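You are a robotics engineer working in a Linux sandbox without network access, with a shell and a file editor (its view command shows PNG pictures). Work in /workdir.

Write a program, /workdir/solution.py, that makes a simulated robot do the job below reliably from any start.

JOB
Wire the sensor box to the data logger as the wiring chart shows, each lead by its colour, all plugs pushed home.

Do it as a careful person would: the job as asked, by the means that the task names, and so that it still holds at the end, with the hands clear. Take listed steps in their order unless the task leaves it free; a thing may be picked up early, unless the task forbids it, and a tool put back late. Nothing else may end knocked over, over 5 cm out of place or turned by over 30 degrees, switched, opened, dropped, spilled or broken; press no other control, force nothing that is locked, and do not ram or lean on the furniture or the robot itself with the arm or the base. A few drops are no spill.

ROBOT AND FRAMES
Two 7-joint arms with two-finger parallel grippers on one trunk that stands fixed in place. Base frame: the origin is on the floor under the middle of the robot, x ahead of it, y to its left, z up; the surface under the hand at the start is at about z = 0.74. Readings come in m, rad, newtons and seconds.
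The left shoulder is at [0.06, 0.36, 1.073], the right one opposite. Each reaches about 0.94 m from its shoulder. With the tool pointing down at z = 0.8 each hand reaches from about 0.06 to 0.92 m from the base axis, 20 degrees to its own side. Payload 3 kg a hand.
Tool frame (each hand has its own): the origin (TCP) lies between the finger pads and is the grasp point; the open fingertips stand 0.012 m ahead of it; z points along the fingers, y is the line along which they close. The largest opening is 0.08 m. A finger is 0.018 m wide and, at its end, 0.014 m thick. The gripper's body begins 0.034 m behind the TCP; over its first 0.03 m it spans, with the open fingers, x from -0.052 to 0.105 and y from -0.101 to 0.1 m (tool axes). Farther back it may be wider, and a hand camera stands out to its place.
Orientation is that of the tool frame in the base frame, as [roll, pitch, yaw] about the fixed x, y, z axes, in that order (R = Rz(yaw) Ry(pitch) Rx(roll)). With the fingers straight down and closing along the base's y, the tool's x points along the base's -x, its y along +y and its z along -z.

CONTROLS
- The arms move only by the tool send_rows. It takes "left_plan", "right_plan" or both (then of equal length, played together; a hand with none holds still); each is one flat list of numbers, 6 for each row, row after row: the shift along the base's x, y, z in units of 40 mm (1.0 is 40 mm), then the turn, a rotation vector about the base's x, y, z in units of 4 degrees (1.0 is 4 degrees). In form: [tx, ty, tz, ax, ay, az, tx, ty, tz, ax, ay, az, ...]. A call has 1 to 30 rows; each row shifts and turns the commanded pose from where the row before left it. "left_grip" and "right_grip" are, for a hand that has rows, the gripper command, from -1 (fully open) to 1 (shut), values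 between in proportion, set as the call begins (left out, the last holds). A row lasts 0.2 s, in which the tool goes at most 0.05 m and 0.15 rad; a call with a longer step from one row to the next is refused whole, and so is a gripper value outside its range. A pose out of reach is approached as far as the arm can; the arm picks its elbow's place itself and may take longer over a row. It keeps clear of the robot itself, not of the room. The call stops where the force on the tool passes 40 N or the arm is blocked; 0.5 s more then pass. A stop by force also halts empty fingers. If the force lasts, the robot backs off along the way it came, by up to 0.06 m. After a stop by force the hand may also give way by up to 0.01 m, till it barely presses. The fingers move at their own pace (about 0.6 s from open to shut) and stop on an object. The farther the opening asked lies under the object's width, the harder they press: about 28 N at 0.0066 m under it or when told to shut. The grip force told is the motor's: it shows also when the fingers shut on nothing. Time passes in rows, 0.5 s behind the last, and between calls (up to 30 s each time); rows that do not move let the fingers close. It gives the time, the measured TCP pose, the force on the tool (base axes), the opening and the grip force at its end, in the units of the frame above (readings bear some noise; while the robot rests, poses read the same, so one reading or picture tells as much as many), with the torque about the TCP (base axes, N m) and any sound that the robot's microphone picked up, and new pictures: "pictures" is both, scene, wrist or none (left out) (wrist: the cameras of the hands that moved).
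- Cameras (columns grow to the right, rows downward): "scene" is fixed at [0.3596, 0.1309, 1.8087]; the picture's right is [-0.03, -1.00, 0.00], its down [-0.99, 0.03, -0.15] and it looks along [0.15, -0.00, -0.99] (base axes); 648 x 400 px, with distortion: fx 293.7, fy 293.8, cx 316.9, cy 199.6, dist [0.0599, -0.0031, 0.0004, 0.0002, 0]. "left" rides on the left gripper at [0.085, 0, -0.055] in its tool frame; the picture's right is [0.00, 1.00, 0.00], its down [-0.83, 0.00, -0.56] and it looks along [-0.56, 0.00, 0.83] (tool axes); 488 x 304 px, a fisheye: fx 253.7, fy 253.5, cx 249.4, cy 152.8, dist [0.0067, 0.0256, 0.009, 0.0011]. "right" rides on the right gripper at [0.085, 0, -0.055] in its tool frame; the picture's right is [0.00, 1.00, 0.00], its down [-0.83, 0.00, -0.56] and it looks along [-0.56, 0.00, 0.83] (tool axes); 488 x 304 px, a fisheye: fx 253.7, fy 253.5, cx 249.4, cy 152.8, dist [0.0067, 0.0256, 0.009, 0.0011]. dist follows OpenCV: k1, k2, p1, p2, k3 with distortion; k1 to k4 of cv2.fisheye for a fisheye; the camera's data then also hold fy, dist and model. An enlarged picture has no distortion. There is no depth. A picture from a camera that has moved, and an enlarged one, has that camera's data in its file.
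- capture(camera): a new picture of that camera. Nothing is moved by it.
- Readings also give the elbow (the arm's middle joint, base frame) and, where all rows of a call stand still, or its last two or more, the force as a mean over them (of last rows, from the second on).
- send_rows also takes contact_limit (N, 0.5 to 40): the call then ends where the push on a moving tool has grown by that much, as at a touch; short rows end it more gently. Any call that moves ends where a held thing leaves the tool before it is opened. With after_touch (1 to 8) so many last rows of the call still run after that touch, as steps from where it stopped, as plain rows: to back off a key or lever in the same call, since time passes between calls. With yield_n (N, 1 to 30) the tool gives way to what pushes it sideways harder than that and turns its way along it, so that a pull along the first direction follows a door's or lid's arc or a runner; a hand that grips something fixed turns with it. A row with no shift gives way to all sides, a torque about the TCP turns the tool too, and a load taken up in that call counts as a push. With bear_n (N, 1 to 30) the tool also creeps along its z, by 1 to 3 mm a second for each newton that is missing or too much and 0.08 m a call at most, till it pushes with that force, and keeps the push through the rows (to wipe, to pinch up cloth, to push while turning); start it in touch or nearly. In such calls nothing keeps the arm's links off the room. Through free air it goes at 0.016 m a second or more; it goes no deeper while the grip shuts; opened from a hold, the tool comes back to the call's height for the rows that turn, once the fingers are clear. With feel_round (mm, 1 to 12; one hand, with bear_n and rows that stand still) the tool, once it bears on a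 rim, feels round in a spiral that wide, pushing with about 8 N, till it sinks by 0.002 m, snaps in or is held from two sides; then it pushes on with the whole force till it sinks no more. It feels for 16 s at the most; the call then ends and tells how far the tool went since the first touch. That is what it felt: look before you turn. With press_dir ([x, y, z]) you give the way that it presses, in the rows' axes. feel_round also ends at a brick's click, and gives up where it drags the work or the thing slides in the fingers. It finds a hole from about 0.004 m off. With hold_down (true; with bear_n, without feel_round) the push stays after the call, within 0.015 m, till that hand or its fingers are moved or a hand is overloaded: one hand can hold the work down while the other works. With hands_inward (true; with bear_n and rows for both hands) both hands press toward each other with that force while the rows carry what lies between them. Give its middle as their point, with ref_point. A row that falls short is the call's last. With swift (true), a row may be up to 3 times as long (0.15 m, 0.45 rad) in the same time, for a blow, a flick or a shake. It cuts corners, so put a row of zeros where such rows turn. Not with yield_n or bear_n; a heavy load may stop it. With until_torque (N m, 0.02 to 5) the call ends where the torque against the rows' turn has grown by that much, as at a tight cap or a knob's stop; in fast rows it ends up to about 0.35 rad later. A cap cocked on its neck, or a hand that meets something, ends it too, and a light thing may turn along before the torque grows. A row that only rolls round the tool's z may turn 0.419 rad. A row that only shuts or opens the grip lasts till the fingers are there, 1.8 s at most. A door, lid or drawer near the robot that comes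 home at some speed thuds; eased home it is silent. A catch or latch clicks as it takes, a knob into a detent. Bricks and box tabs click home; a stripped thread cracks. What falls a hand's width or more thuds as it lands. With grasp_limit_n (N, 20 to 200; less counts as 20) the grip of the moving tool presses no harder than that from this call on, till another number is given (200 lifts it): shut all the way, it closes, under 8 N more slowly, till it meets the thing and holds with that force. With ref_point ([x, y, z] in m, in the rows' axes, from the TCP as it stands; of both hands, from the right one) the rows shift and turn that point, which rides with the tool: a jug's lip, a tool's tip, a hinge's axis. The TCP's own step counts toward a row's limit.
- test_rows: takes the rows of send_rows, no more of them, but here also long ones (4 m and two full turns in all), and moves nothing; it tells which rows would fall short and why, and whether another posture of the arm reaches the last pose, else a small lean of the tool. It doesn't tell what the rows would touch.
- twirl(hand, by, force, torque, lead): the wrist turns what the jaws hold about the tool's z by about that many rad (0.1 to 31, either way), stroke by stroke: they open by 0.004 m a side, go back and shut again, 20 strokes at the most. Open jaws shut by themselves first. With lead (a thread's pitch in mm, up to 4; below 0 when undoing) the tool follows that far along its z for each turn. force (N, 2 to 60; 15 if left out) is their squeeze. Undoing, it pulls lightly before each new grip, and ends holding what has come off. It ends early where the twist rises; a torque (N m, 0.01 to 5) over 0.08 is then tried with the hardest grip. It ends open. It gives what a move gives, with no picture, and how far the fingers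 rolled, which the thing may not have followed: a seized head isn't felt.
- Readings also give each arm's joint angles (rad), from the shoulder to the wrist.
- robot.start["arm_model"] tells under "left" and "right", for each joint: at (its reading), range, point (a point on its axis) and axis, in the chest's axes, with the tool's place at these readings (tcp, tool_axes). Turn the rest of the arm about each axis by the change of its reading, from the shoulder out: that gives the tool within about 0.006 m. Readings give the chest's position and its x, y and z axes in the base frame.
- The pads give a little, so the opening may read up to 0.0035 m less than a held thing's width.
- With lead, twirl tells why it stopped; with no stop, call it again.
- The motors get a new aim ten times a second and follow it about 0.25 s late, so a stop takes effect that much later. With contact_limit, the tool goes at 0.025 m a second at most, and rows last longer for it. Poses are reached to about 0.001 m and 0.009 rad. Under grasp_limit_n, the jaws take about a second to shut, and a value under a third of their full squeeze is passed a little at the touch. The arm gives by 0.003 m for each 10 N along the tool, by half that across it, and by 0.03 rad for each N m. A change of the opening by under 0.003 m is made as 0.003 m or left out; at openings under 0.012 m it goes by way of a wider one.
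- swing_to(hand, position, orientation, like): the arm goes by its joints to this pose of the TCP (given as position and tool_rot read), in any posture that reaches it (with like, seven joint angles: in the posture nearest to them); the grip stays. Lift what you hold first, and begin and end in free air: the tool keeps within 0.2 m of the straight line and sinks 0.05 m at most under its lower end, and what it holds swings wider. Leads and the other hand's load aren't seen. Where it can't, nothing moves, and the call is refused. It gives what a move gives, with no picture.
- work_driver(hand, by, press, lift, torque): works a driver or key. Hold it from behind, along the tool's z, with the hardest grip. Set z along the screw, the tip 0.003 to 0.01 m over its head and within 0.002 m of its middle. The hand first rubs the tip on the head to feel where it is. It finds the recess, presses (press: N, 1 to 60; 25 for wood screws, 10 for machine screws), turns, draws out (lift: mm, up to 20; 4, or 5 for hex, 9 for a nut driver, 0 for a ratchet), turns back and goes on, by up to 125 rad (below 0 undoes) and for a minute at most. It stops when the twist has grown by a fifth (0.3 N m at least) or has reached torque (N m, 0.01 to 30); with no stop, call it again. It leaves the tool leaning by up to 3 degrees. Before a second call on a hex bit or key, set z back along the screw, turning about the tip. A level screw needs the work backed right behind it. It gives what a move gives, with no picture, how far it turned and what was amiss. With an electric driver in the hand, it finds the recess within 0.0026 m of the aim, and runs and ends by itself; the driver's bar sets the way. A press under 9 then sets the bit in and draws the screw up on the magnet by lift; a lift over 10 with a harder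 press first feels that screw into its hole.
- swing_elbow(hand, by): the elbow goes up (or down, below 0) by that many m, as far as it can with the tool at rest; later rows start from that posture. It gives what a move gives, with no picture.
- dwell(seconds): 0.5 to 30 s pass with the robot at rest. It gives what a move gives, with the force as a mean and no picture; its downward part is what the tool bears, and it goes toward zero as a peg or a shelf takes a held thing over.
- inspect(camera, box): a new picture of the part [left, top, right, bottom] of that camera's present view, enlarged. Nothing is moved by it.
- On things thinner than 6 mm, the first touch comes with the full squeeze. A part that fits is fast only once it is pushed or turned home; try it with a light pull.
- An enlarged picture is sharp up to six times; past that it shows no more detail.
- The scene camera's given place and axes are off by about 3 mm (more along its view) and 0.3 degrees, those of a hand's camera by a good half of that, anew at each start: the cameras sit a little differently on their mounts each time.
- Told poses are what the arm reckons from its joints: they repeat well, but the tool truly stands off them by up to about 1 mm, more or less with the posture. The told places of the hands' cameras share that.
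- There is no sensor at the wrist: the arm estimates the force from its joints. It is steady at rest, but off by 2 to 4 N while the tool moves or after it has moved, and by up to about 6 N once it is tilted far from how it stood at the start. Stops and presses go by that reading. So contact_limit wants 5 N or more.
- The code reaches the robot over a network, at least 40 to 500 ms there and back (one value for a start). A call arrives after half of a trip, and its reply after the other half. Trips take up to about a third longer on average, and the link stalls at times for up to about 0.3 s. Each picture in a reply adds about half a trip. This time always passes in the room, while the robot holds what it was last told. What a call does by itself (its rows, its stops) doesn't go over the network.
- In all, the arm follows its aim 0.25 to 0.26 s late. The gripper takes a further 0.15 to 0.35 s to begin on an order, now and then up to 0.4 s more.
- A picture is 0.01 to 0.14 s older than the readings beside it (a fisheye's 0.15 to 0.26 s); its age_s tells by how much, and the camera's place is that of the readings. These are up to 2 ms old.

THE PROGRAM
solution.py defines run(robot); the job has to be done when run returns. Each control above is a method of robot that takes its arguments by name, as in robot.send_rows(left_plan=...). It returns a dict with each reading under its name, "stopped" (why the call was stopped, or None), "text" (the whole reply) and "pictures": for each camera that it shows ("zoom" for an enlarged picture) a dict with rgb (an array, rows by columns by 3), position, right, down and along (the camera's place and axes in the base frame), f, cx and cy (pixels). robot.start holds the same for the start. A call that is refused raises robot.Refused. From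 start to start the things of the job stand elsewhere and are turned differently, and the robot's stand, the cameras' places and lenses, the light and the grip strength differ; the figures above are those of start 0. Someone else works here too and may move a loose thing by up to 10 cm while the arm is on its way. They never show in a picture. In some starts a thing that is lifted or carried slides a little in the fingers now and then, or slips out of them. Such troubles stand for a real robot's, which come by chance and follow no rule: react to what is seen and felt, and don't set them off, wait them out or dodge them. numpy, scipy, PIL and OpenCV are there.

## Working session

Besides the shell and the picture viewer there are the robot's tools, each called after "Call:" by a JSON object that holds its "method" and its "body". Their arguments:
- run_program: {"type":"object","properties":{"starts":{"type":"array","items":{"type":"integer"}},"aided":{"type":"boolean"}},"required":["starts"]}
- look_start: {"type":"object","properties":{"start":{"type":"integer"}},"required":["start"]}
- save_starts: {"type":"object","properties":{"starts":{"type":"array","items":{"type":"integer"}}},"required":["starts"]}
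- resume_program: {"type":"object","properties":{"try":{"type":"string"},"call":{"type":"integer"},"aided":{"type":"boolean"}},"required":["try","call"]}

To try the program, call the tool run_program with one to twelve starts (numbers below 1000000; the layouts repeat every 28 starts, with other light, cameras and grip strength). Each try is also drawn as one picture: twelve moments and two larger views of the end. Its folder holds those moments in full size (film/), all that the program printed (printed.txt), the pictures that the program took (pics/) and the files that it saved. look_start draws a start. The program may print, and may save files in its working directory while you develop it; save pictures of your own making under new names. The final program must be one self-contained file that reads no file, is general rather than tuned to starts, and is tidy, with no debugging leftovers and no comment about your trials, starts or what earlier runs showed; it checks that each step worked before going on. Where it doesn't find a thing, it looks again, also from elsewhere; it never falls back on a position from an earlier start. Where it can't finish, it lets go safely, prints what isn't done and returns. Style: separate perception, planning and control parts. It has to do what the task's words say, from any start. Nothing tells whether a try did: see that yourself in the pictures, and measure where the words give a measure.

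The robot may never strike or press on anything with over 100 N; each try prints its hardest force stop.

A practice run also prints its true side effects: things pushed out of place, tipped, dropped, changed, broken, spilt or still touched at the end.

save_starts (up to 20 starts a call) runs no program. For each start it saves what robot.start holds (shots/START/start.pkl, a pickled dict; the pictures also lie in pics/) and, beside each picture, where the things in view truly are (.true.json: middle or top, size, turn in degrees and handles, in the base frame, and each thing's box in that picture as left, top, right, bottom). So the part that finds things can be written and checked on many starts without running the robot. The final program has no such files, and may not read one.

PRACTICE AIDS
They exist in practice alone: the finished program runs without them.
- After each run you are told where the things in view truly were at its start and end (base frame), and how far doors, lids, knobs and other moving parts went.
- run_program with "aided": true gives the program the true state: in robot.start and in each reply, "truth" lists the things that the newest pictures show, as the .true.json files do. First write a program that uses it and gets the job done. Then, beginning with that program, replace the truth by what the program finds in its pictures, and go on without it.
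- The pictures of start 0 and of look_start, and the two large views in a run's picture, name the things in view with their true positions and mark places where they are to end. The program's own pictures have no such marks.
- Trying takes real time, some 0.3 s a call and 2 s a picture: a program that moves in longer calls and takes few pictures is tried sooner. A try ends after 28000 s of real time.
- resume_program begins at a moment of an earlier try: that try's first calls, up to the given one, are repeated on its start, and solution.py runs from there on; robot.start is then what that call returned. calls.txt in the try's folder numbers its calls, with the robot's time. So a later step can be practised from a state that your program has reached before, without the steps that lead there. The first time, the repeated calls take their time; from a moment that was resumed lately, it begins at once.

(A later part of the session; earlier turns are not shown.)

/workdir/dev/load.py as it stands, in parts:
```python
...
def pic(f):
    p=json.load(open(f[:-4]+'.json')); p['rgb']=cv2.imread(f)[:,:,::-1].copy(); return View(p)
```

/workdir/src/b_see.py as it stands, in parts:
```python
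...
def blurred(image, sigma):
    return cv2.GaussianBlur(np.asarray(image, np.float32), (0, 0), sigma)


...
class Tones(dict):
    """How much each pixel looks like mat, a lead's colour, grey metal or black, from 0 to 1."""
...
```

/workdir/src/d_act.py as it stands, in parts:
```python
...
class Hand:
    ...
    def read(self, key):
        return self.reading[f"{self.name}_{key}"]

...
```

View /workdir/v/m.png

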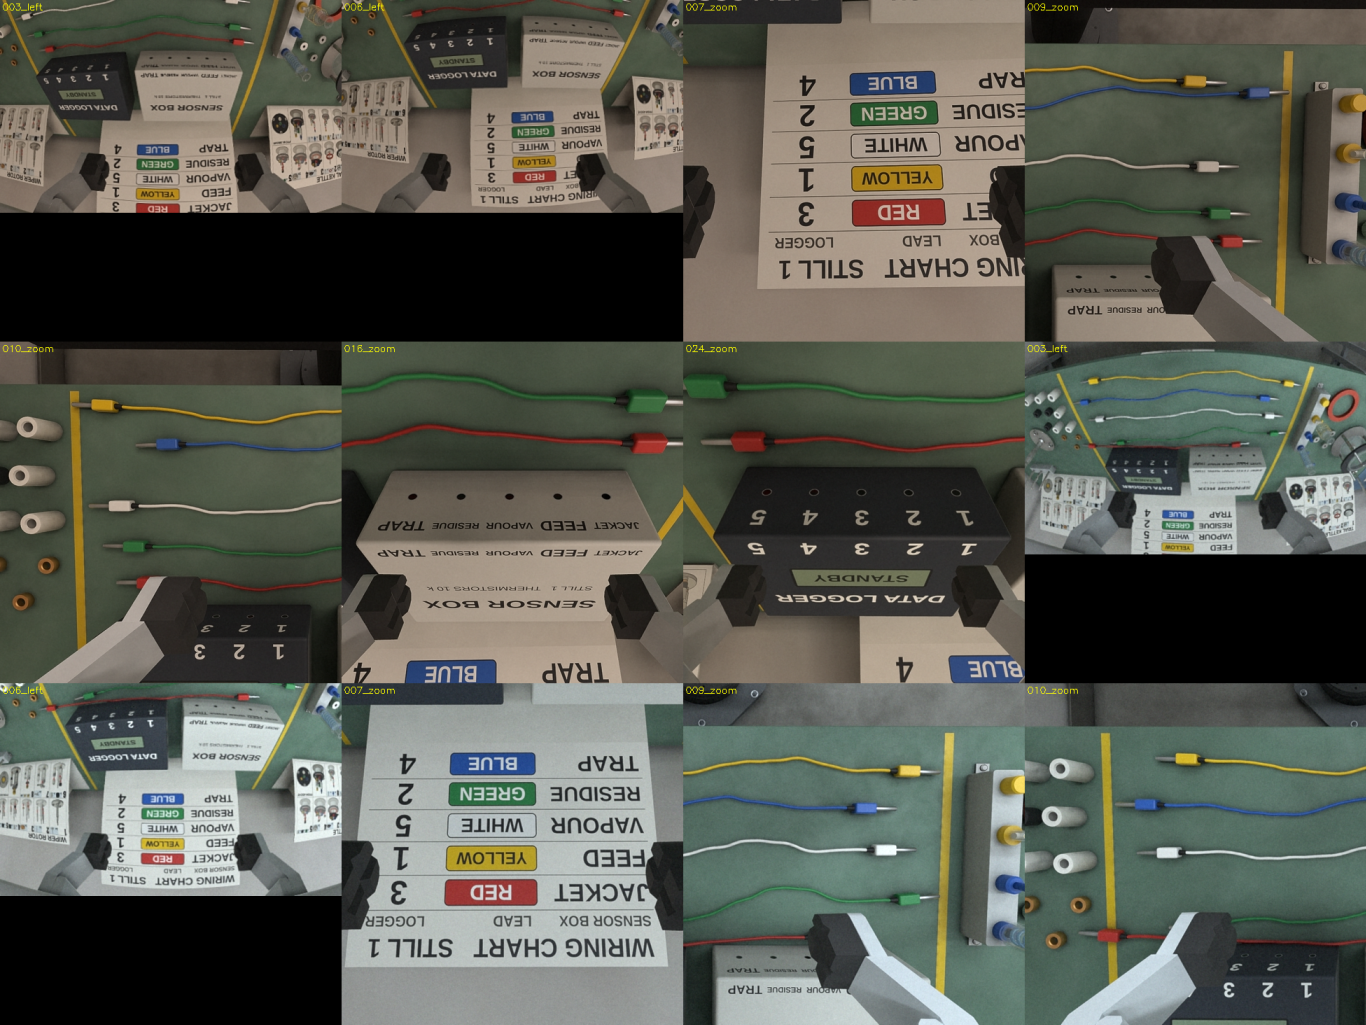

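```bash
cd /workdir; ls; ls src dev; wc -l src/*; cat src/a_head.py src/b_see.py
```

```text
dev
pics
runs
sheet.py
shots
solution.py
src
start0
v
dev:
base.py
ctl.py
head.py
kin.py
load.py
m1.py
mont.py
mosaic.py
ortho.py
show.sh
t_box.py
t_plugs.py
truth.py

src:
a_head.py
b_see.py
b_see2.py
d_act.py
z_dbg.py
   83 src/a_head.py
  147 src/b_see.py
  138 src/b_see2.py
   94 src/d_act.py
    9 src/z_dbg.py
  471 total
"""Wire the sensor box to the data logger as the wiring chart shows.

Perception finds the boxes, reads the chart and locates the plugs in the hands' pictures.
Planning picks a grasp that clears everything near, and shifts a plug that has none.
Control moves the arms, grips, and pushes each plug home by feel.
"""
import itertools
from dataclasses import dataclass, replace

import cv2
import numpy as np
from scipy.optimize import linear_sum_assignment
from scipy.spatial.transform import Rotation

# Sizes of the equipment, in metres.
TABLE = 0.74
BOX_DEPTH, BOX_WIDTH, BOX_HEIGHT = 0.17, 0.235, 0.09
SOCKET_HEIGHT, SOCKET_PITCH, SOCKET_RADIUS = 0.04, 0.043, 0.0038
BODY_HALF, BODY_SIDE = 0.014, 0.007
PIN_TIP, PIN_RADIUS = 0.044, 0.003
SLEEVE_END, SLEEVE_RADIUS = 0.023, 0.0045
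CABLE_LENGTH, CABLE_RADIUS = 0.45, 0.00225
CHART_BEHIND, CHART_LEAN = 0.19, np.radians(20)

COLOURS = ("red", "yellow", "green", "blue", "white")
UP = np.array([0.0, 0.0, 1.0])


def along(heading):
    """Level unit vector for a heading in degrees, or one for each of an array of them."""
    angle = np.radians(heading)
    return np.stack([np.cos(angle), np.sin(angle), np.zeros_like(angle)], axis=-1)


def wrapped(angle):
    return (angle + 180.0) % 360.0 - 180.0


@dataclass
class Plug:
    """A plug: the middle of its body and the way its pin points, in degrees."""
    colour: str
    place: np.ndarray
    heading: float
    pitch: float = 0.0
    score: float = 0.0

    def point(self, distance):
        """The point on its axis that far ahead of the body's middle."""
        pitch = np.radians(self.pitch)
        return self.place + distance * (np.cos(pitch) * along(self.heading) + np.sin(pitch) * UP)


@dataclass
class Socket:
    """A socket: the middle of its mouth, the heading into it and the lead that belongs in it."""
    place: np.ndarray
    heading: float
    colour: str = ""
    filled: bool = False


@dataclass
class Pose:
    """A pose of a hand, camera behind: the fingers lean by tilt degrees toward the heading."""
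    place: np.ndarray
    heading: float = 0.0
    tilt: float = 0.0

    @property
    def turn(self):
        return Rotation.from_euler("ZY", [self.heading, 180.0 - self.tilt], degrees=True)

    def shifted(self, shift):
        return replace(self, place=self.place + shift)

    def at_height(self, height):
        return self.shifted((height - self.place[2]) * UP)

    def toward(self, other, share):
        return Pose(self.place + share * (other.place - self.place),
                    self.heading + share * wrapped(other.heading - self.heading),
                    self.tilt + share * (other.tilt - self.tilt))


# ---------------------------------------------------------------- perception

# Greenness and warmth of each coloured lead, in log units from those of the mat.
CHROMA = {"red": (-0.59, 1.04), "yellow": (0.24, 1.19), "green": (0.42, -0.17), "blue": (-0.22, -0.77)}


def ramp(value, low, high):
    return np.clip((value - low) / (high - low), 0.0, 1.0)


def blurred(image, sigma):
    return cv2.GaussianBlur(np.asarray(image, np.float32), (0, 0), sigma)


def grid(origin, down, right, rows, columns):
    """Points of a plane, laid out as the pixels of a picture."""
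    return origin + np.multiply.outer(rows, down)[:, None] + np.multiply.outer(columns, right)


class View:
    """A picture together with the geometry of the camera that took it."""

    def __init__(self, picture):
        self.rgb = picture["rgb"]
        self.eye = np.array(picture["position"], float)
        self.axes = Rotation.from_matrix([picture["right"], picture["down"], picture["along"]]).as_matrix()
        self.focal = np.array([picture["f"], picture.get("fy") or picture["f"]])
        self.centre = np.array([picture["cx"], picture["cy"]])
        self.fisheye = picture["dist"] if picture.get("model") == "fisheye" else None

    def project(self, points):
        local = (np.asarray(points, float) - self.eye) @ self.axes.T
        if self.fisheye is None:
            return local[..., :2] / np.maximum(local[..., 2:], 1e-4) * self.focal + self.centre
        radius = np.linalg.norm(local[..., :2], axis=-1, keepdims=True) + 1e-12
        angle = np.arctan2(radius, local[..., 2:])
        bent = angle * np.polyval([*self.fisheye[::-1], 1.0], angle ** 2)
        return local[..., :2] / radius * bent * self.focal + self.centre

    def sample(self, image, points, outside=0.0):
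        """The image's values where a two-dimensional array of points shows."""
        pixels = self.project(points).astype(np.float32)
        return cv2.remap(image, pixels[..., 0], pixels[..., 1], cv2.INTER_LINEAR,
                         borderMode=cv2.BORDER_CONSTANT, borderValue=(outside,) * 3)


class Tones(dict):
    """How much each pixel looks like mat, a lead's colour, grey metal or black, from 0 to 1."""

    def __init__(self, view, distance):
        super().__init__()
        self.view = view
        scale = view.focal[0] / distance
        log = np.log(blurred(view.rgb, max(0.6, 0.0003 * scale)) + 4.0)
        green = log[..., 1] - (log[..., 0] + log[..., 2]) / 2
        warm = log[..., 0] - log[..., 2]
        matlike = (green > 0.08) & (green < 0.24) & (np.abs(warm) < 0.4)
        usual = (np.median(green[matlike]), np.median(warm[matlike])) if matlike.mean() > 0.02 else (0.14, -0.04)
        green, warm = green - usual[0], warm - usual[1]
        self["mat"] = ramp(np.hypot(np.minimum(green, green / 2) / 0.07, warm / 0.18), 1.3, 0.7)
        self["mat"] *= ramp(green, 0.22, 0.14)
        light = log.mean(axis=2)
        weight = self["mat"] + 1e-3
        small = [cv2.resize(image, None, fx=0.25, fy=0.25, interpolation=cv2.INTER_AREA)
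                 for image in (light * weight, weight)]
        level = blurred(small[0], 0.004 * scale) / blurred(small[1], 0.004 * scale)
        self["light"] = light = light - cv2.resize(level, light.shape[::-1])
        for colour, (g, w) in CHROMA.items():
            share = (green * g + warm * w) / (g * g + w * w)
            astray = np.abs(green * w - warm * g) / (g * g + w * w)
            self[colour] = ramp(share, 0.15, 0.75) * ramp(astray - 0.3 * share, 0.2, 0.0)
        self["grey"] = ramp(green, -0.02, -0.11) * ramp(np.hypot(green + 0.14, warm - 0.08), 0.4, 0.25)
        self["white"] = self["grey"] * ramp(light, -0.3, 0.4)
        self["black"] = ramp(light, -0.2, -0.7) * ramp(green, 0.05, -0.05)
        for name in self:
            self[name] = self[name].astype(np.float32)

    def at(self, name, points):
        return self.view.sample(self[name], points)


def plug_scores(tones, colour, poses, margin):
    """How well plugs at the poses (x, y, z, heading, pitch) match a picture: body, pin, sleeve."""
    turns = Rotation.from_euler("ZY", poses[:, 3:] * [1, -1], degrees=True).as_matrix()
    eye = np.einsum("nji,nj->ni", turns, tones.view.eye - poses[:, :3])

    def seen(name, local):
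        local = np.broadcast_to(local, (len(poses), *np.shape(local)[-2:]))
        return tones.at(name, poses[:, None, :3] + local @ turns.transpose(0, 2, 1)).mean(axis=1)

    sides = [(x, s * BODY_SIDE, 0, s) for s in (1, -1) for x in np.linspace(-0.01, 0.01, 5)]
    ends = [(s * BODY_HALF, y, s, 0) for s in (1, -1) for y in (-0.005, -0.004, 0.004, 0.005)]
    outline = np.array(sides + ends)
    normal = np.c_[outline[:, 2:], np.zeros(len(outline))]
    rim = np.tile(np.c_[outline[:, :2], np.zeros(len(outline))], (len(poses), 1, 1))
    facing = np.einsum("nkj,kj->nk", eye[:, None] - rim, normal) > 0
    rim[..., 2] = np.where(facing, -BODY_SIDE, BODY_SIDE) * 0.9
    core = [(x, 0, BODY_SIDE) for x in np.linspace(-0.008, 0.008, 5)]
    body = (2 * seen(colour, rim - margin * normal) + seen(colour, core)) / 3 - seen(colour, rim + margin * normal)
    pin = np.array([(x, 0, 0) for x in np.linspace(0.028, PIN_TIP - 0.003, 5)])
    across = np.array([0, 1.0, 0])
    inner = np.vstack([pin + s * max(PIN_RADIUS - margin, 0) * across for s in (1, -1)])
    outer = np.vstack([pin + s * (PIN_RADIUS + margin) * across for s in (1, -1)])
    sleeve = [(x, y, 0.002) for x in (-0.0185, -0.021) for y in (-0.0015, 0.0015)]
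    return np.stack([body, seen("grey", inner) - seen("grey", outer), seen("black", sleeve)], axis=1)


def climb(score, start, steps, rounds=14):
    """Pattern search for the highest score near start; steps of zero stay fixed."""
    best, steps = np.array(start, float), np.array(steps, float)
    moves = np.array(list(itertools.product(*[(0, -1, 1) if step else (0,) for step in steps])))
    for _ in range(rounds):
        values = score(best + moves * steps)
        index = int(np.argmax(values))
        best = best + moves[index] * steps
        if index == 0:
            steps = steps / 2
    return best, values[index]


def fit_plug(tones, colour, place, reach, margin):
    """The plug that lies level within reach of a place and matches the picture best."""
    weights = np.array([0.6, 0.25, 0.15])
    offsets = np.arange(-reach, reach + 1e-6, 0.002)
    poses = np.array([(place[0] + dx, place[1] + dy, place[2], heading, 0.0)
                      for dx in offsets for dy in offsets for heading in range(0, 360, 10)])
    start = poses[np.argmax(plug_scores(tones, colour, poses, 0.0025) @ weights)]
    pose, score = climb(lambda p: plug_scores(tones, colour, p, margin) @ weights, start, (0.001, 0.001, 0, 3, 0))
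    return Plug(colour, pose[:3], wrapped(pose[3]), 0.0, score)


def find_plugs(tones, area, cell):
    """Plugs on the table within an area, which is a grid of points with that spacing."""
    level = area + BODY_SIDE * UP
    plugs = []
    for colour in COLOURS:
        blobs = blurred(tones.at(colour, level), 0.005 / cell)
        for _ in range(8):
            row, column = np.unravel_index(np.argmax(blobs), blobs.shape)
            if blobs[row, column] < 0.5:
                break
            plug = fit_plug(tones, colour, level[row, column], 0.008, 0.002)
            cv2.circle(blobs, (int(column), int(row)), int(0.02 / cell), 0.0, -1)
            plugs.append(plug)
    return plugs
```

```bash
cd /workdir; cat src/b_see2.py src/d_act.py src/z_dbg.py; cat dev/load.py dev/t_box.py dev/truth.py dev/show.sh
```

```text
def find_boxes(view):
    """Roughly, the middle of the lower front edge of the sensor box and of the logger."""
    tones = Tones(view, 1.2)
    looks = {"logger": tones["black"], "sensor": tones["grey"] * (1 - tones["black"])}
    xs, ys = np.arange(0.35, 0.95, 0.005), np.arange(-0.6, 0.6, 0.005)
    feet = grid(TABLE * UP, [1, 0, 0], [0, 1, 0], xs, ys)

    def mean_at(image, offsets):
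        return np.mean([view.sample(image, feet + offset) for offset in offsets], axis=0)

    span = np.linspace(-1, 1, 7) * (BOX_WIDTH / 2 - 0.008)
    shell = [(x, y, z) for y in span for x, z in ((0, 0.012), (0, 0.055), (0.05, BOX_HEIGHT), (0.14, BOX_HEIGHT))]
    ahead = [(x, y, 0) for y in span for x in (-0.008, -0.025)]
    beside = [(0.003, side * (BOX_WIDTH / 2 + gap), 0) for side in (1, -1) for gap in (0.008, 0.016)]
    ground = 0.3 * mean_at(tones["mat"], ahead) + 0.1 * mean_at(tones["mat"], beside)
    scores = {name: ground + 0.6 * mean_at(image, shell) for name, image in looks.items()}
    logger = feet[np.unravel_index(np.argmax(scores["logger"]), ground.shape)]
    apart = np.abs(feet - logger)
    scores["sensor"] *= (apart[..., 0] < 0.05) & (apart[..., 1] > BOX_WIDTH) & (apart[..., 1] < 1.5 * BOX_WIDTH)
    sensor = feet[np.unravel_index(np.argmax(scores["sensor"]), ground.shape)]
    note_value('boxes', sensor, logger, scores["sensor"].max(), scores["logger"].max())  #DBG
    return (sensor, logger) if min(score.max() for score in scores.values()) > 0.6 else None


def mouth_contrast(view, light, mouths, heading):
    """For each row of mouths, how much lighter their rims are than their insides."""
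    angles = np.linspace(0, 2 * np.pi, 16, endpoint=False)
    circle = np.cos(angles)[:, None] * along(heading + 90)[..., None, :] + np.outer(np.sin(angles), UP)

    def ring(radius):
        points = mouths[:, :, None] + radius * np.reshape(circle, (-1, 1, len(angles), 3))
        return view.sample(light, points.reshape(len(mouths), -1, 3)).reshape(*mouths.shape[:2], -1)

    rise = ring(SOCKET_RADIUS + 0.0005) - ring(SOCKET_RADIUS - 0.0007)
    return np.tanh(4 * rise).mean(axis=2)


def lightness(view, sigma):
    return np.log(blurred(view.rgb.mean(axis=2), sigma) + 4.0)


def find_sockets(view, foot):
    """The five sockets of the box near foot, from left to right, or None."""
    def mouths(rows):
        return rows[:, None, :3] + SOCKET_PITCH * np.arange(2, -3, -1)[:, None] * along(rows[:, 3] + 90)[:, None]

    def score(rows):
        return mouth_contrast(view, light, mouths(rows), rows[:, 3]).mean(axis=1)

    light = lightness(view, 0.7)
    shifts = np.arange(-0.02, 0.0201, 0.001)
    rows = np.array([(foot[0] + dx, foot[1] + dy, foot[2] + SOCKET_HEIGHT, heading)
                     for dx in shifts for dy in shifts for heading in range(-6, 7, 2)])
    row, value = climb(score, rows[np.argmax(score(rows))], (0.0005, 0.0005, 0.0005, 0.5), 30)
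    sight = row[:3] - view.eye
    rows = np.array([(*(row[:3] + share * sight), row[3]) for share in np.linspace(-0.04, 0.04, 81)])
    row, value = climb(score, rows[np.argmax(score(rows))], (0.0002, 0.0002, 0.0002, 0.2))
    note_value('sockets', row.round(4), value)  #DBG
    return [Socket(place, row[3]) for place in mouths(row[None])[0]] if value > 0.35 else None


def word_shape(patch):
    """The writing in a patch, cut out and brought to one size, so that words can be compared."""
    ink = np.abs(patch - np.median(patch))
    ink = ramp(ink / (np.percentile(ink, 99) + 1e-6), 0.2, 0.8)
    rows, columns = (np.flatnonzero((ink > 0.6).sum(axis=axis) >= 2) for axis in (1, 0))
    if min(len(rows), len(columns)) < 4:
        return np.zeros(72 * 18)
    cut = ink[rows[0]:rows[-1] + 1, columns[0]:columns[-1] + 1].astype(np.float32)
    shape = blurred(cv2.resize(cut, (72, 18), interpolation=cv2.INTER_AREA), 1.0).ravel()
    shape -= shape.mean()
    return shape / (np.linalg.norm(shape) + 1e-9)


def read_labels(view, sockets):
    """The shape of the label over each socket."""
    grey = view.rgb.mean(axis=2).astype(np.float32)
    rows, columns = np.linspace(0.046, 0.017, 100), np.linspace(-0.49, 0.49, 150) * SOCKET_PITCH
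    return np.array([word_shape(view.sample(grey, grid(socket.place, UP, along(socket.heading - 90), rows, columns)))
                     for socket in sockets])


def find_pills(chart):
    """The coloured fields of the chart's lead column: colour, middle and width, from the top down."""
    log = np.log(blurred(chart, 1.0) + 4.0)
    green, warm = log[..., 1] - (log[..., 0] + log[..., 2]) / 2, log[..., 0] - log[..., 2]
    paper = (log.mean(axis=2) > np.percentile(log.mean(axis=2), 60)) & (np.abs(green) < 0.06)
    green, warm = green - np.median(green[paper]), warm - np.median(warm[paper])
    pills = []
    for colour, (g, w) in CHROMA.items():
        g, w = g + 0.14, w - 0.08
        share, astray = (green * g + warm * w) / (g * g + w * w), np.abs(green * w - warm * g) / (g * g + w * w)
        mask = ((share > 0.5) & (astray < 0.35 * share)).astype(np.uint8)
        mask = cv2.morphologyEx(mask, cv2.MORPH_CLOSE, np.ones((7, 7), np.uint8))
        blobs = [stats for stats in cv2.connectedComponentsWithStats(mask)[2][1:]
                 if 2 < stats[2] / stats[3] < 6 and stats[4] > 0.7 * stats[2] * stats[3]]
        if not blobs:
            return None
        left, top, width, height, _ = max(blobs, key=lambda stats: stats[4])
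        pills.append((colour, np.array([left + (width - 1) / 2, top + (height - 1) / 2]), width))
    return sorted(pills, key=lambda pill: pill[1][1])


def read_chart(view, front, names, numbers):
    """For each colour, which of the labelled sockets of the sensor box and of the logger it joins."""
    slope = np.array([np.sin(CHART_LEAN), 0.0, np.cos(CHART_LEAN)])
    chart = view.sample(view.rgb, grid(front + [CHART_BEHIND, 0, 0], slope, [0, -1, 0],
                                       np.arange(0.42, 0.06, -0.001), np.arange(-0.35, 0.35, 0.001)))
    note_image('chart', chart)  #DBG
    pills = find_pills(chart)
    if pills is None:
        return None
    grey = chart.mean(axis=2).astype(np.float32)
    colours, middles, widths = (list(values) for values in zip(*pills))
    best = (0.0, None)
    for white in range(5):
        rows = [row for row in range(5) if row != white]
        (down, first), error, *_ = np.polyfit(rows, np.c_[middles, widths], 1, full=True)
        if np.sqrt(error[:2].sum()) > 0.25 * down[1]:
            continue

        def words(left, right):
            patches = []
            for row in range(5):
                x, y, width = first + row * down
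                u, v = np.meshgrid(x + width * np.linspace(left, right, 200), y + down[1] * np.linspace(-0.38, 0.38, 50))
                patches.append(cv2.remap(grey, u.astype(np.float32), v.astype(np.float32), cv2.INTER_LINEAR))
            return np.array([word_shape(patch) for patch in patches])

        likeness = [words(-1.8, -0.58) @ names.T, words(0.65, 1.3) @ numbers.T]
        note_value('chart', white, *[np.round(table, 2).tolist() for table in likeness])  #DBG
        picks = [linear_sum_assignment(table, maximize=True)[1] for table in likeness]
        weakest = min(table[range(5), pick].min() for table, pick in zip(likeness, picks))
        if weakest > best[0]:
            best = (weakest, dict(zip(colours[:white] + ["white"] + colours[white:], zip(*picks))))
    return best[1] if best[0] > 0.5 else None


# ---------------------------------------------------------------- control

class Trouble(Exception):
    """A step did not work out."""


class Hand:
    """One arm with its gripper and camera."""

    def __init__(self, robot, name):
        self.robot, self.name = robot, name
        self.side = 1 if name == "left" else -1
        self.reading = robot.start
        self.shoulder = np.add(robot.start["chest position"], robot.start["arm_model"][name]["point"][0])
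        self.camera = View(robot.start["pictures"][name])
        self.mount = (self.turn.inv().apply(self.camera.eye - self.place), self.camera.axes @ self.turn.as_matrix())
        self.aim = (self.place, self.turn)

    def read(self, key):
        return self.reading[f"{self.name}_{key}"]

    @property
    def place(self):
        return np.array(self.read("position"))

    @property
    def turn(self):
        return Rotation.from_euler("xyz", self.read("tool_rot"))

    @property
    def pose(self):
        x_axis = self.turn.apply([1.0, 0.0, 0.0])
        return Pose(self.place, np.degrees(np.arctan2(-x_axis[1], -x_axis[0])), -np.degrees(np.arcsin(x_axis[2])))

    def misses(self, pose):
        """Whether the hand stands clearly off a pose."""
        return (np.linalg.norm(pose.place - self.place) > 0.004
                or (pose.turn * self.turn.inv()).magnitude() > 0.04)

    def rows(self, poses, step):
        """Rows that lead from the commanded pose through the poses."""
        rows, (place, turn) = [], self.aim
        for start, end in zip([replace(self.pose, place=place), *poses], poses):
            angle = (end.turn * start.turn.inv()).magnitude()
            count = int(max(np.linalg.norm(end.place - start.place) / step, angle / 0.135)) + 1
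            for index in range(1, count + 1):
                pose = start.toward(end, index / count)
                rows.append([*(pose.place - place) / 0.04, *(pose.turn * turn.inv()).as_rotvec(degrees=True) / 4])
                place, turn = pose.place, pose.turn
        return np.array(rows)

    def send(self, rows, **options):
        plan = {f"{self.name}_plan": np.ravel(rows).tolist()}
        self.reading = self.robot.send_rows(**plan, **options)
        note(self, 'rows', len(rows), options)  #DBG
        return self.reading["stopped"]

    def follow(self, *poses, step=0.045, **options):
        """Goes through the poses; returns why it was stopped, or None."""
        rows = self.rows(poses, step)
        for first in range(0, len(rows), 30):
            stopped = self.send(rows[first:first + 30], **options)
            if stopped:
                self.aim = (self.place, self.turn)
                return stopped
        lost = np.linalg.norm(poses[-1].place - self.place) > 0.015
        self.aim = (self.place, self.turn) if lost else (poses[-1].place, poses[-1].turn)
        return None

    def swing(self, pose):
        """Goes by the joints to a pose high above the table, ending with the elbow up."""
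        bearing = np.arctan2(*(pose.place - self.shoulder)[1::-1])
        roll = np.clip(self.side * (np.radians(pose.heading) - bearing), -3.3, 1.7)
        like = [-self.side * bearing, 0.4, 0.0, 2.2, 0.0, 0.6, roll]
        self.reading = self.robot.swing_to(hand=self.name, position=pose.place.tolist(),
                                           orientation=pose.turn.as_euler("xyz").tolist(),
                                           like=[float(angle) for angle in like])
        self.aim = (pose.place, pose.turn)
        note(self, 'swing', np.round(pose.place, 3), pose.heading)  #DBG

    def look(self, points=None, margin=0):
        """A picture from this hand: the whole view, or the part round some points enlarged."""
        if points is None:
            return View(self.robot.capture(camera=self.name)["pictures"][self.name])
        self.camera.eye = self.place + self.turn.apply(self.mount[0])
        self.camera.axes = self.mount[1] @ self.turn.as_matrix().T
        pixels = self.camera.project(np.reshape(points, (-1, 3)))
        size = np.array(self.camera.rgb.shape[1::-1]) - 1
        low = np.clip(pixels.min(axis=0) - margin, 0, size - 40)
        high = np.clip(pixels.max(axis=0) + margin, low + 40, size)
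        box = [int(value) for value in (*low, *high)]
        return View(self.robot.inspect(camera=self.name, box=box)["pictures"]["zoom"])
LOG = open('log.txt', 'w')  #DBG
np.set_printoptions(suppress=True, linewidth=250, legacy='1.25')  #DBG
def log(*a): print(*a, file=LOG, flush=True)  #DBG
def note(h, *a):  #DBG
    r = h.reading; p = h.pose  #DBG
    extra = [l[:140] for l in r['text'].split('\n') if l and not l.startswith(('left', 'right', 'chest', 'clock', 'stops so far'))]  #DBG
    log('   ', r.get('clock'), h.name[0], *a, '->', np.round(p.place, 4), round(p.heading, 1), round(p.tilt, 1), 'F', h.read('ft_force'), 'w', h.read('gripper_width'), 'q', np.round(h.read('joint angles'), 2), r['stopped'] or '', extra or '')  #DBG
def note_value(*a): log('  ', *a)  #DBG
def note_image(name, im, n=[0]): n[0] += 1; cv2.imwrite(f'dbg_{n[0]:03d}_{name}.png', im[:, :, ::-1] if im.ndim == 3 else im)  #DBG
import sys,time,glob,json,os; sys.path.insert(0,'/workdir/dev')
for f in ('a_head','b_see','b_see2','b_see3','c_plan'):
    if os.path.exists(f'/workdir/src/{f}.py'): exec(compile(open(f'/workdir/src/{f}.py').read(),f,'exec'))
from truth import *
np.set_printoptions(suppress=True, linewidth=250, legacy='1.25')
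VERB=[True]
def note_value(*a):
    if VERB[0]: print('  ',*a)
log=note_value
IMS=[]
def note_image(n,im): IMS.append(im)
def pic(f):
    p=json.load(open(f[:-4]+'.json')); p['rgb']=cv2.imread(f)[:,:,::-1].copy(); return View(p)
exec(open('dev/load.py').read())
for i in (10,22,17,3):
    F=sorted(glob.glob(f'runs/014_start{i}/pics/*.png'))[-7:]; V=[pic(f) for f in F]
    t=time.time(); print(i,FACE[i]); b=find_boxes(V[0])
    S=[find_sockets(v,f) for v,f in zip(V[5:],b)]
    lab=[read_labels(v,s) for v,s in zip(V[5:],S)]
    print(read_chart(V[2],(b[0]+b[1])/2,*lab),time.time()-t)
cv2.imwrite('v/m.png',np.vstack([np.hstack(IMS[:2]),np.hstack(IMS[2:])])[:,:,::-1])
VERB[0]=False
for i in range(28):
    if survey(i):
        for h in ('left','right'):
            b=find_boxes(View(pickle.load(open(f'{survey(i)}/a_{h}.pkl','rb'))[0])); fx,cy=FACE[i]
            e=None if b is None else np.round((np.array(b)[:,:2]-[[fx,cy+.137],[fx,cy-.137]])*1e3).ravel()
            if e is None or np.abs(e).max()>9: print(i,h,e)
import glob,json,numpy as np,pickle
from mosaic import FACE
def plugs(i):
    P={}
    for f in glob.glob(f'shots/{i%28}/pics/*.true.json'):
        for t in json.load(open(f))['things']:
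            if 'plug' in t['name']: P[(t['name'].split()[0],1 if t['centre'][1]>FACE[i%28][1] else -1)]=np.array(t['centre'])
    return P
def survey(i):
    d=glob.glob(f'runs/007_start{i}')+glob.glob(f'runs/008_start{i}')
    return d[0] if d else None
#!/bin/bash
# show.sh cols scale files...
c=$1; s=$2; shift; shift
python3 dev/mont.py v/m.png $c "$@" >/dev/null; python3 -c "
import cv2; i=cv2.imread('v/m.png'); cv2.imwrite('v/m.png',cv2.resize(i,None,fx=$s,fy=$s,interpolation=cv2.INTER_AREA))"
```

```bash
cd /workdir; cat > /tmp/t.py <<'E'
exec(open('dev/load.py').read())
F=sorted(glob.glob(f'runs/014_start10/pics/*.png'))[-7:]; v=pic(F[0])
t=Tones(v,1.2)
ims=[v.rgb]+[np.repeat((t[k]*255).astype(np.uint8)[...,None],3,2) for k in ('mat','grey','black')]
cv2.imwrite('v/m.png',np.vstack([np.hstack(ims[:2]),np.hstack(ims[2:])])[:,:,::-1])
E
python3 /tmp/t.py
```

```text
(no output)
```

View /workdir/v/m.png

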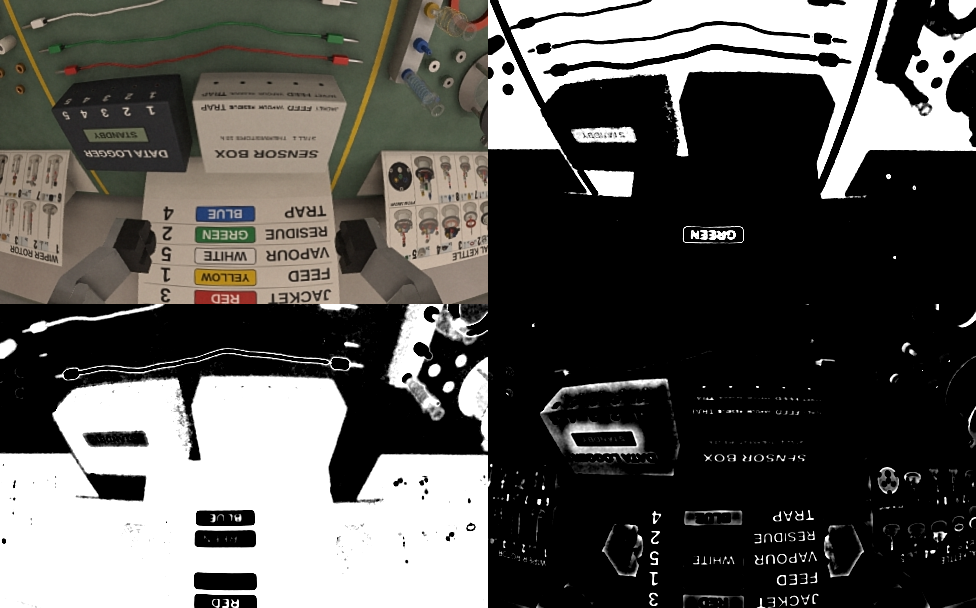

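```bash
cd /workdir; python3 - <<'E'
s=open('src/b_see.py').read()
old=s[s.index('        weight = self["mat"] + 1e-3'):s.index('        self["light"] = light')]
new='''        usual = np.median(light[matlike]) if matlike.mean() > 0.02 else np.median(light)
        small = [cv2.resize(image, None, fx=0.25, fy=0.25, interpolation=cv2.INTER_AREA)
                 for image in (light * self["mat"] + 0.01 * usual, self["mat"] + 0.01)]
        level = blurred(small[0], 0.004 * scale) / blurred(small[1], 0.004 * scale)
'''
s=s.replace(old,new)
open('src/b_see.py','w').write(s)
E
python3 dev/t_box.py 2>&1 | cut -c1-700
```

```text
10 (0.535, -0.0615)
   boxes [0.535 0.07  0.74 ] [ 0.53  -0.205  0.74 ] 0.9959535 0.6563758
   sockets [ 0.5344  0.0728  0.7829 -0.043 ] 0.9997414
   sockets [ 0.5345 -0.1933  0.7766 -0.2826] 0.9436806
   chart 2 [[-0.009999999776482582, 0.1599999964237213, -0.029999999329447746, -0.05999999865889549, 0.1599999964237213], [0.03999999910593033, 0.029999999329447746, 0.029999999329447746, 0.009999999776482582, -0.029999999329447746], [-0.12999999523162842, -0.03999999910593033, -0.03999999910593033, 0.05999999865889549, 0.009999999776482582], [-0.03999999910593033, -0.12999999523162842, -0.10000000149011612, 0.10999999940395355, -0.10000000149011612], [-0.1899999976158142, -0.12999999523162842, -0.009999999776482582, 0.0, 0.019999999552965164]] [[0.14000000059604645, 0.5899999737739563, 0.9900000095367432, 0.09000000357627869, 0.5299999713897705], [0.9900000095367432, 0.28999999165534973, 0.
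None 0.5772337913513184
22 (0.735, -0.0115)
   boxes [0.705 0.12  0.74 ] [ 0.675 -0.14   0.74 ] 0.88312364 0.67269254
   sockets [0.7031 0.1175 0.7799 0.0599] 0.2953325
   sockets [ 0.6794 -0.1493  0.7793  2.5916] 0.31250244
Traceback (most recent call last):
  File "/workdir/dev/t_box.py", line 6, in <module>
    lab=[read_labels(v,s) for v,s in zip(V[5:],S)]
         ~~~~~~~~~~~^^^^^
  File "b_see2", line 82, in read_labels
TypeError: 'NoneType' object is not iterable
```

```bash
cd /workdir; cat > /tmp/t.py <<'E'
exec(open('dev/load.py').read())
F=sorted(glob.glob(f'runs/014_start22/pics/*.png'))[-7:]; v=pic(F[0])
t=Tones(v,1.2)
ims=[v.rgb]+[np.repeat((t[k]*255).astype(np.uint8)[...,None],3,2) for k in ('mat','grey','black')]
cv2.imwrite('v/m.png',np.vstack([np.hstack(ims[:2]),np.hstack(ims[2:])])[:,:,::-1])
F=sorted(glob.glob(f'runs/014_start10/pics/*.png'))[-7:]
cv2.imwrite('v/m2.png',np.hstack([cv2.imread(f) for f in F[5:]]))
E
python3 /tmp/t.py
```

```text
(no output)
```

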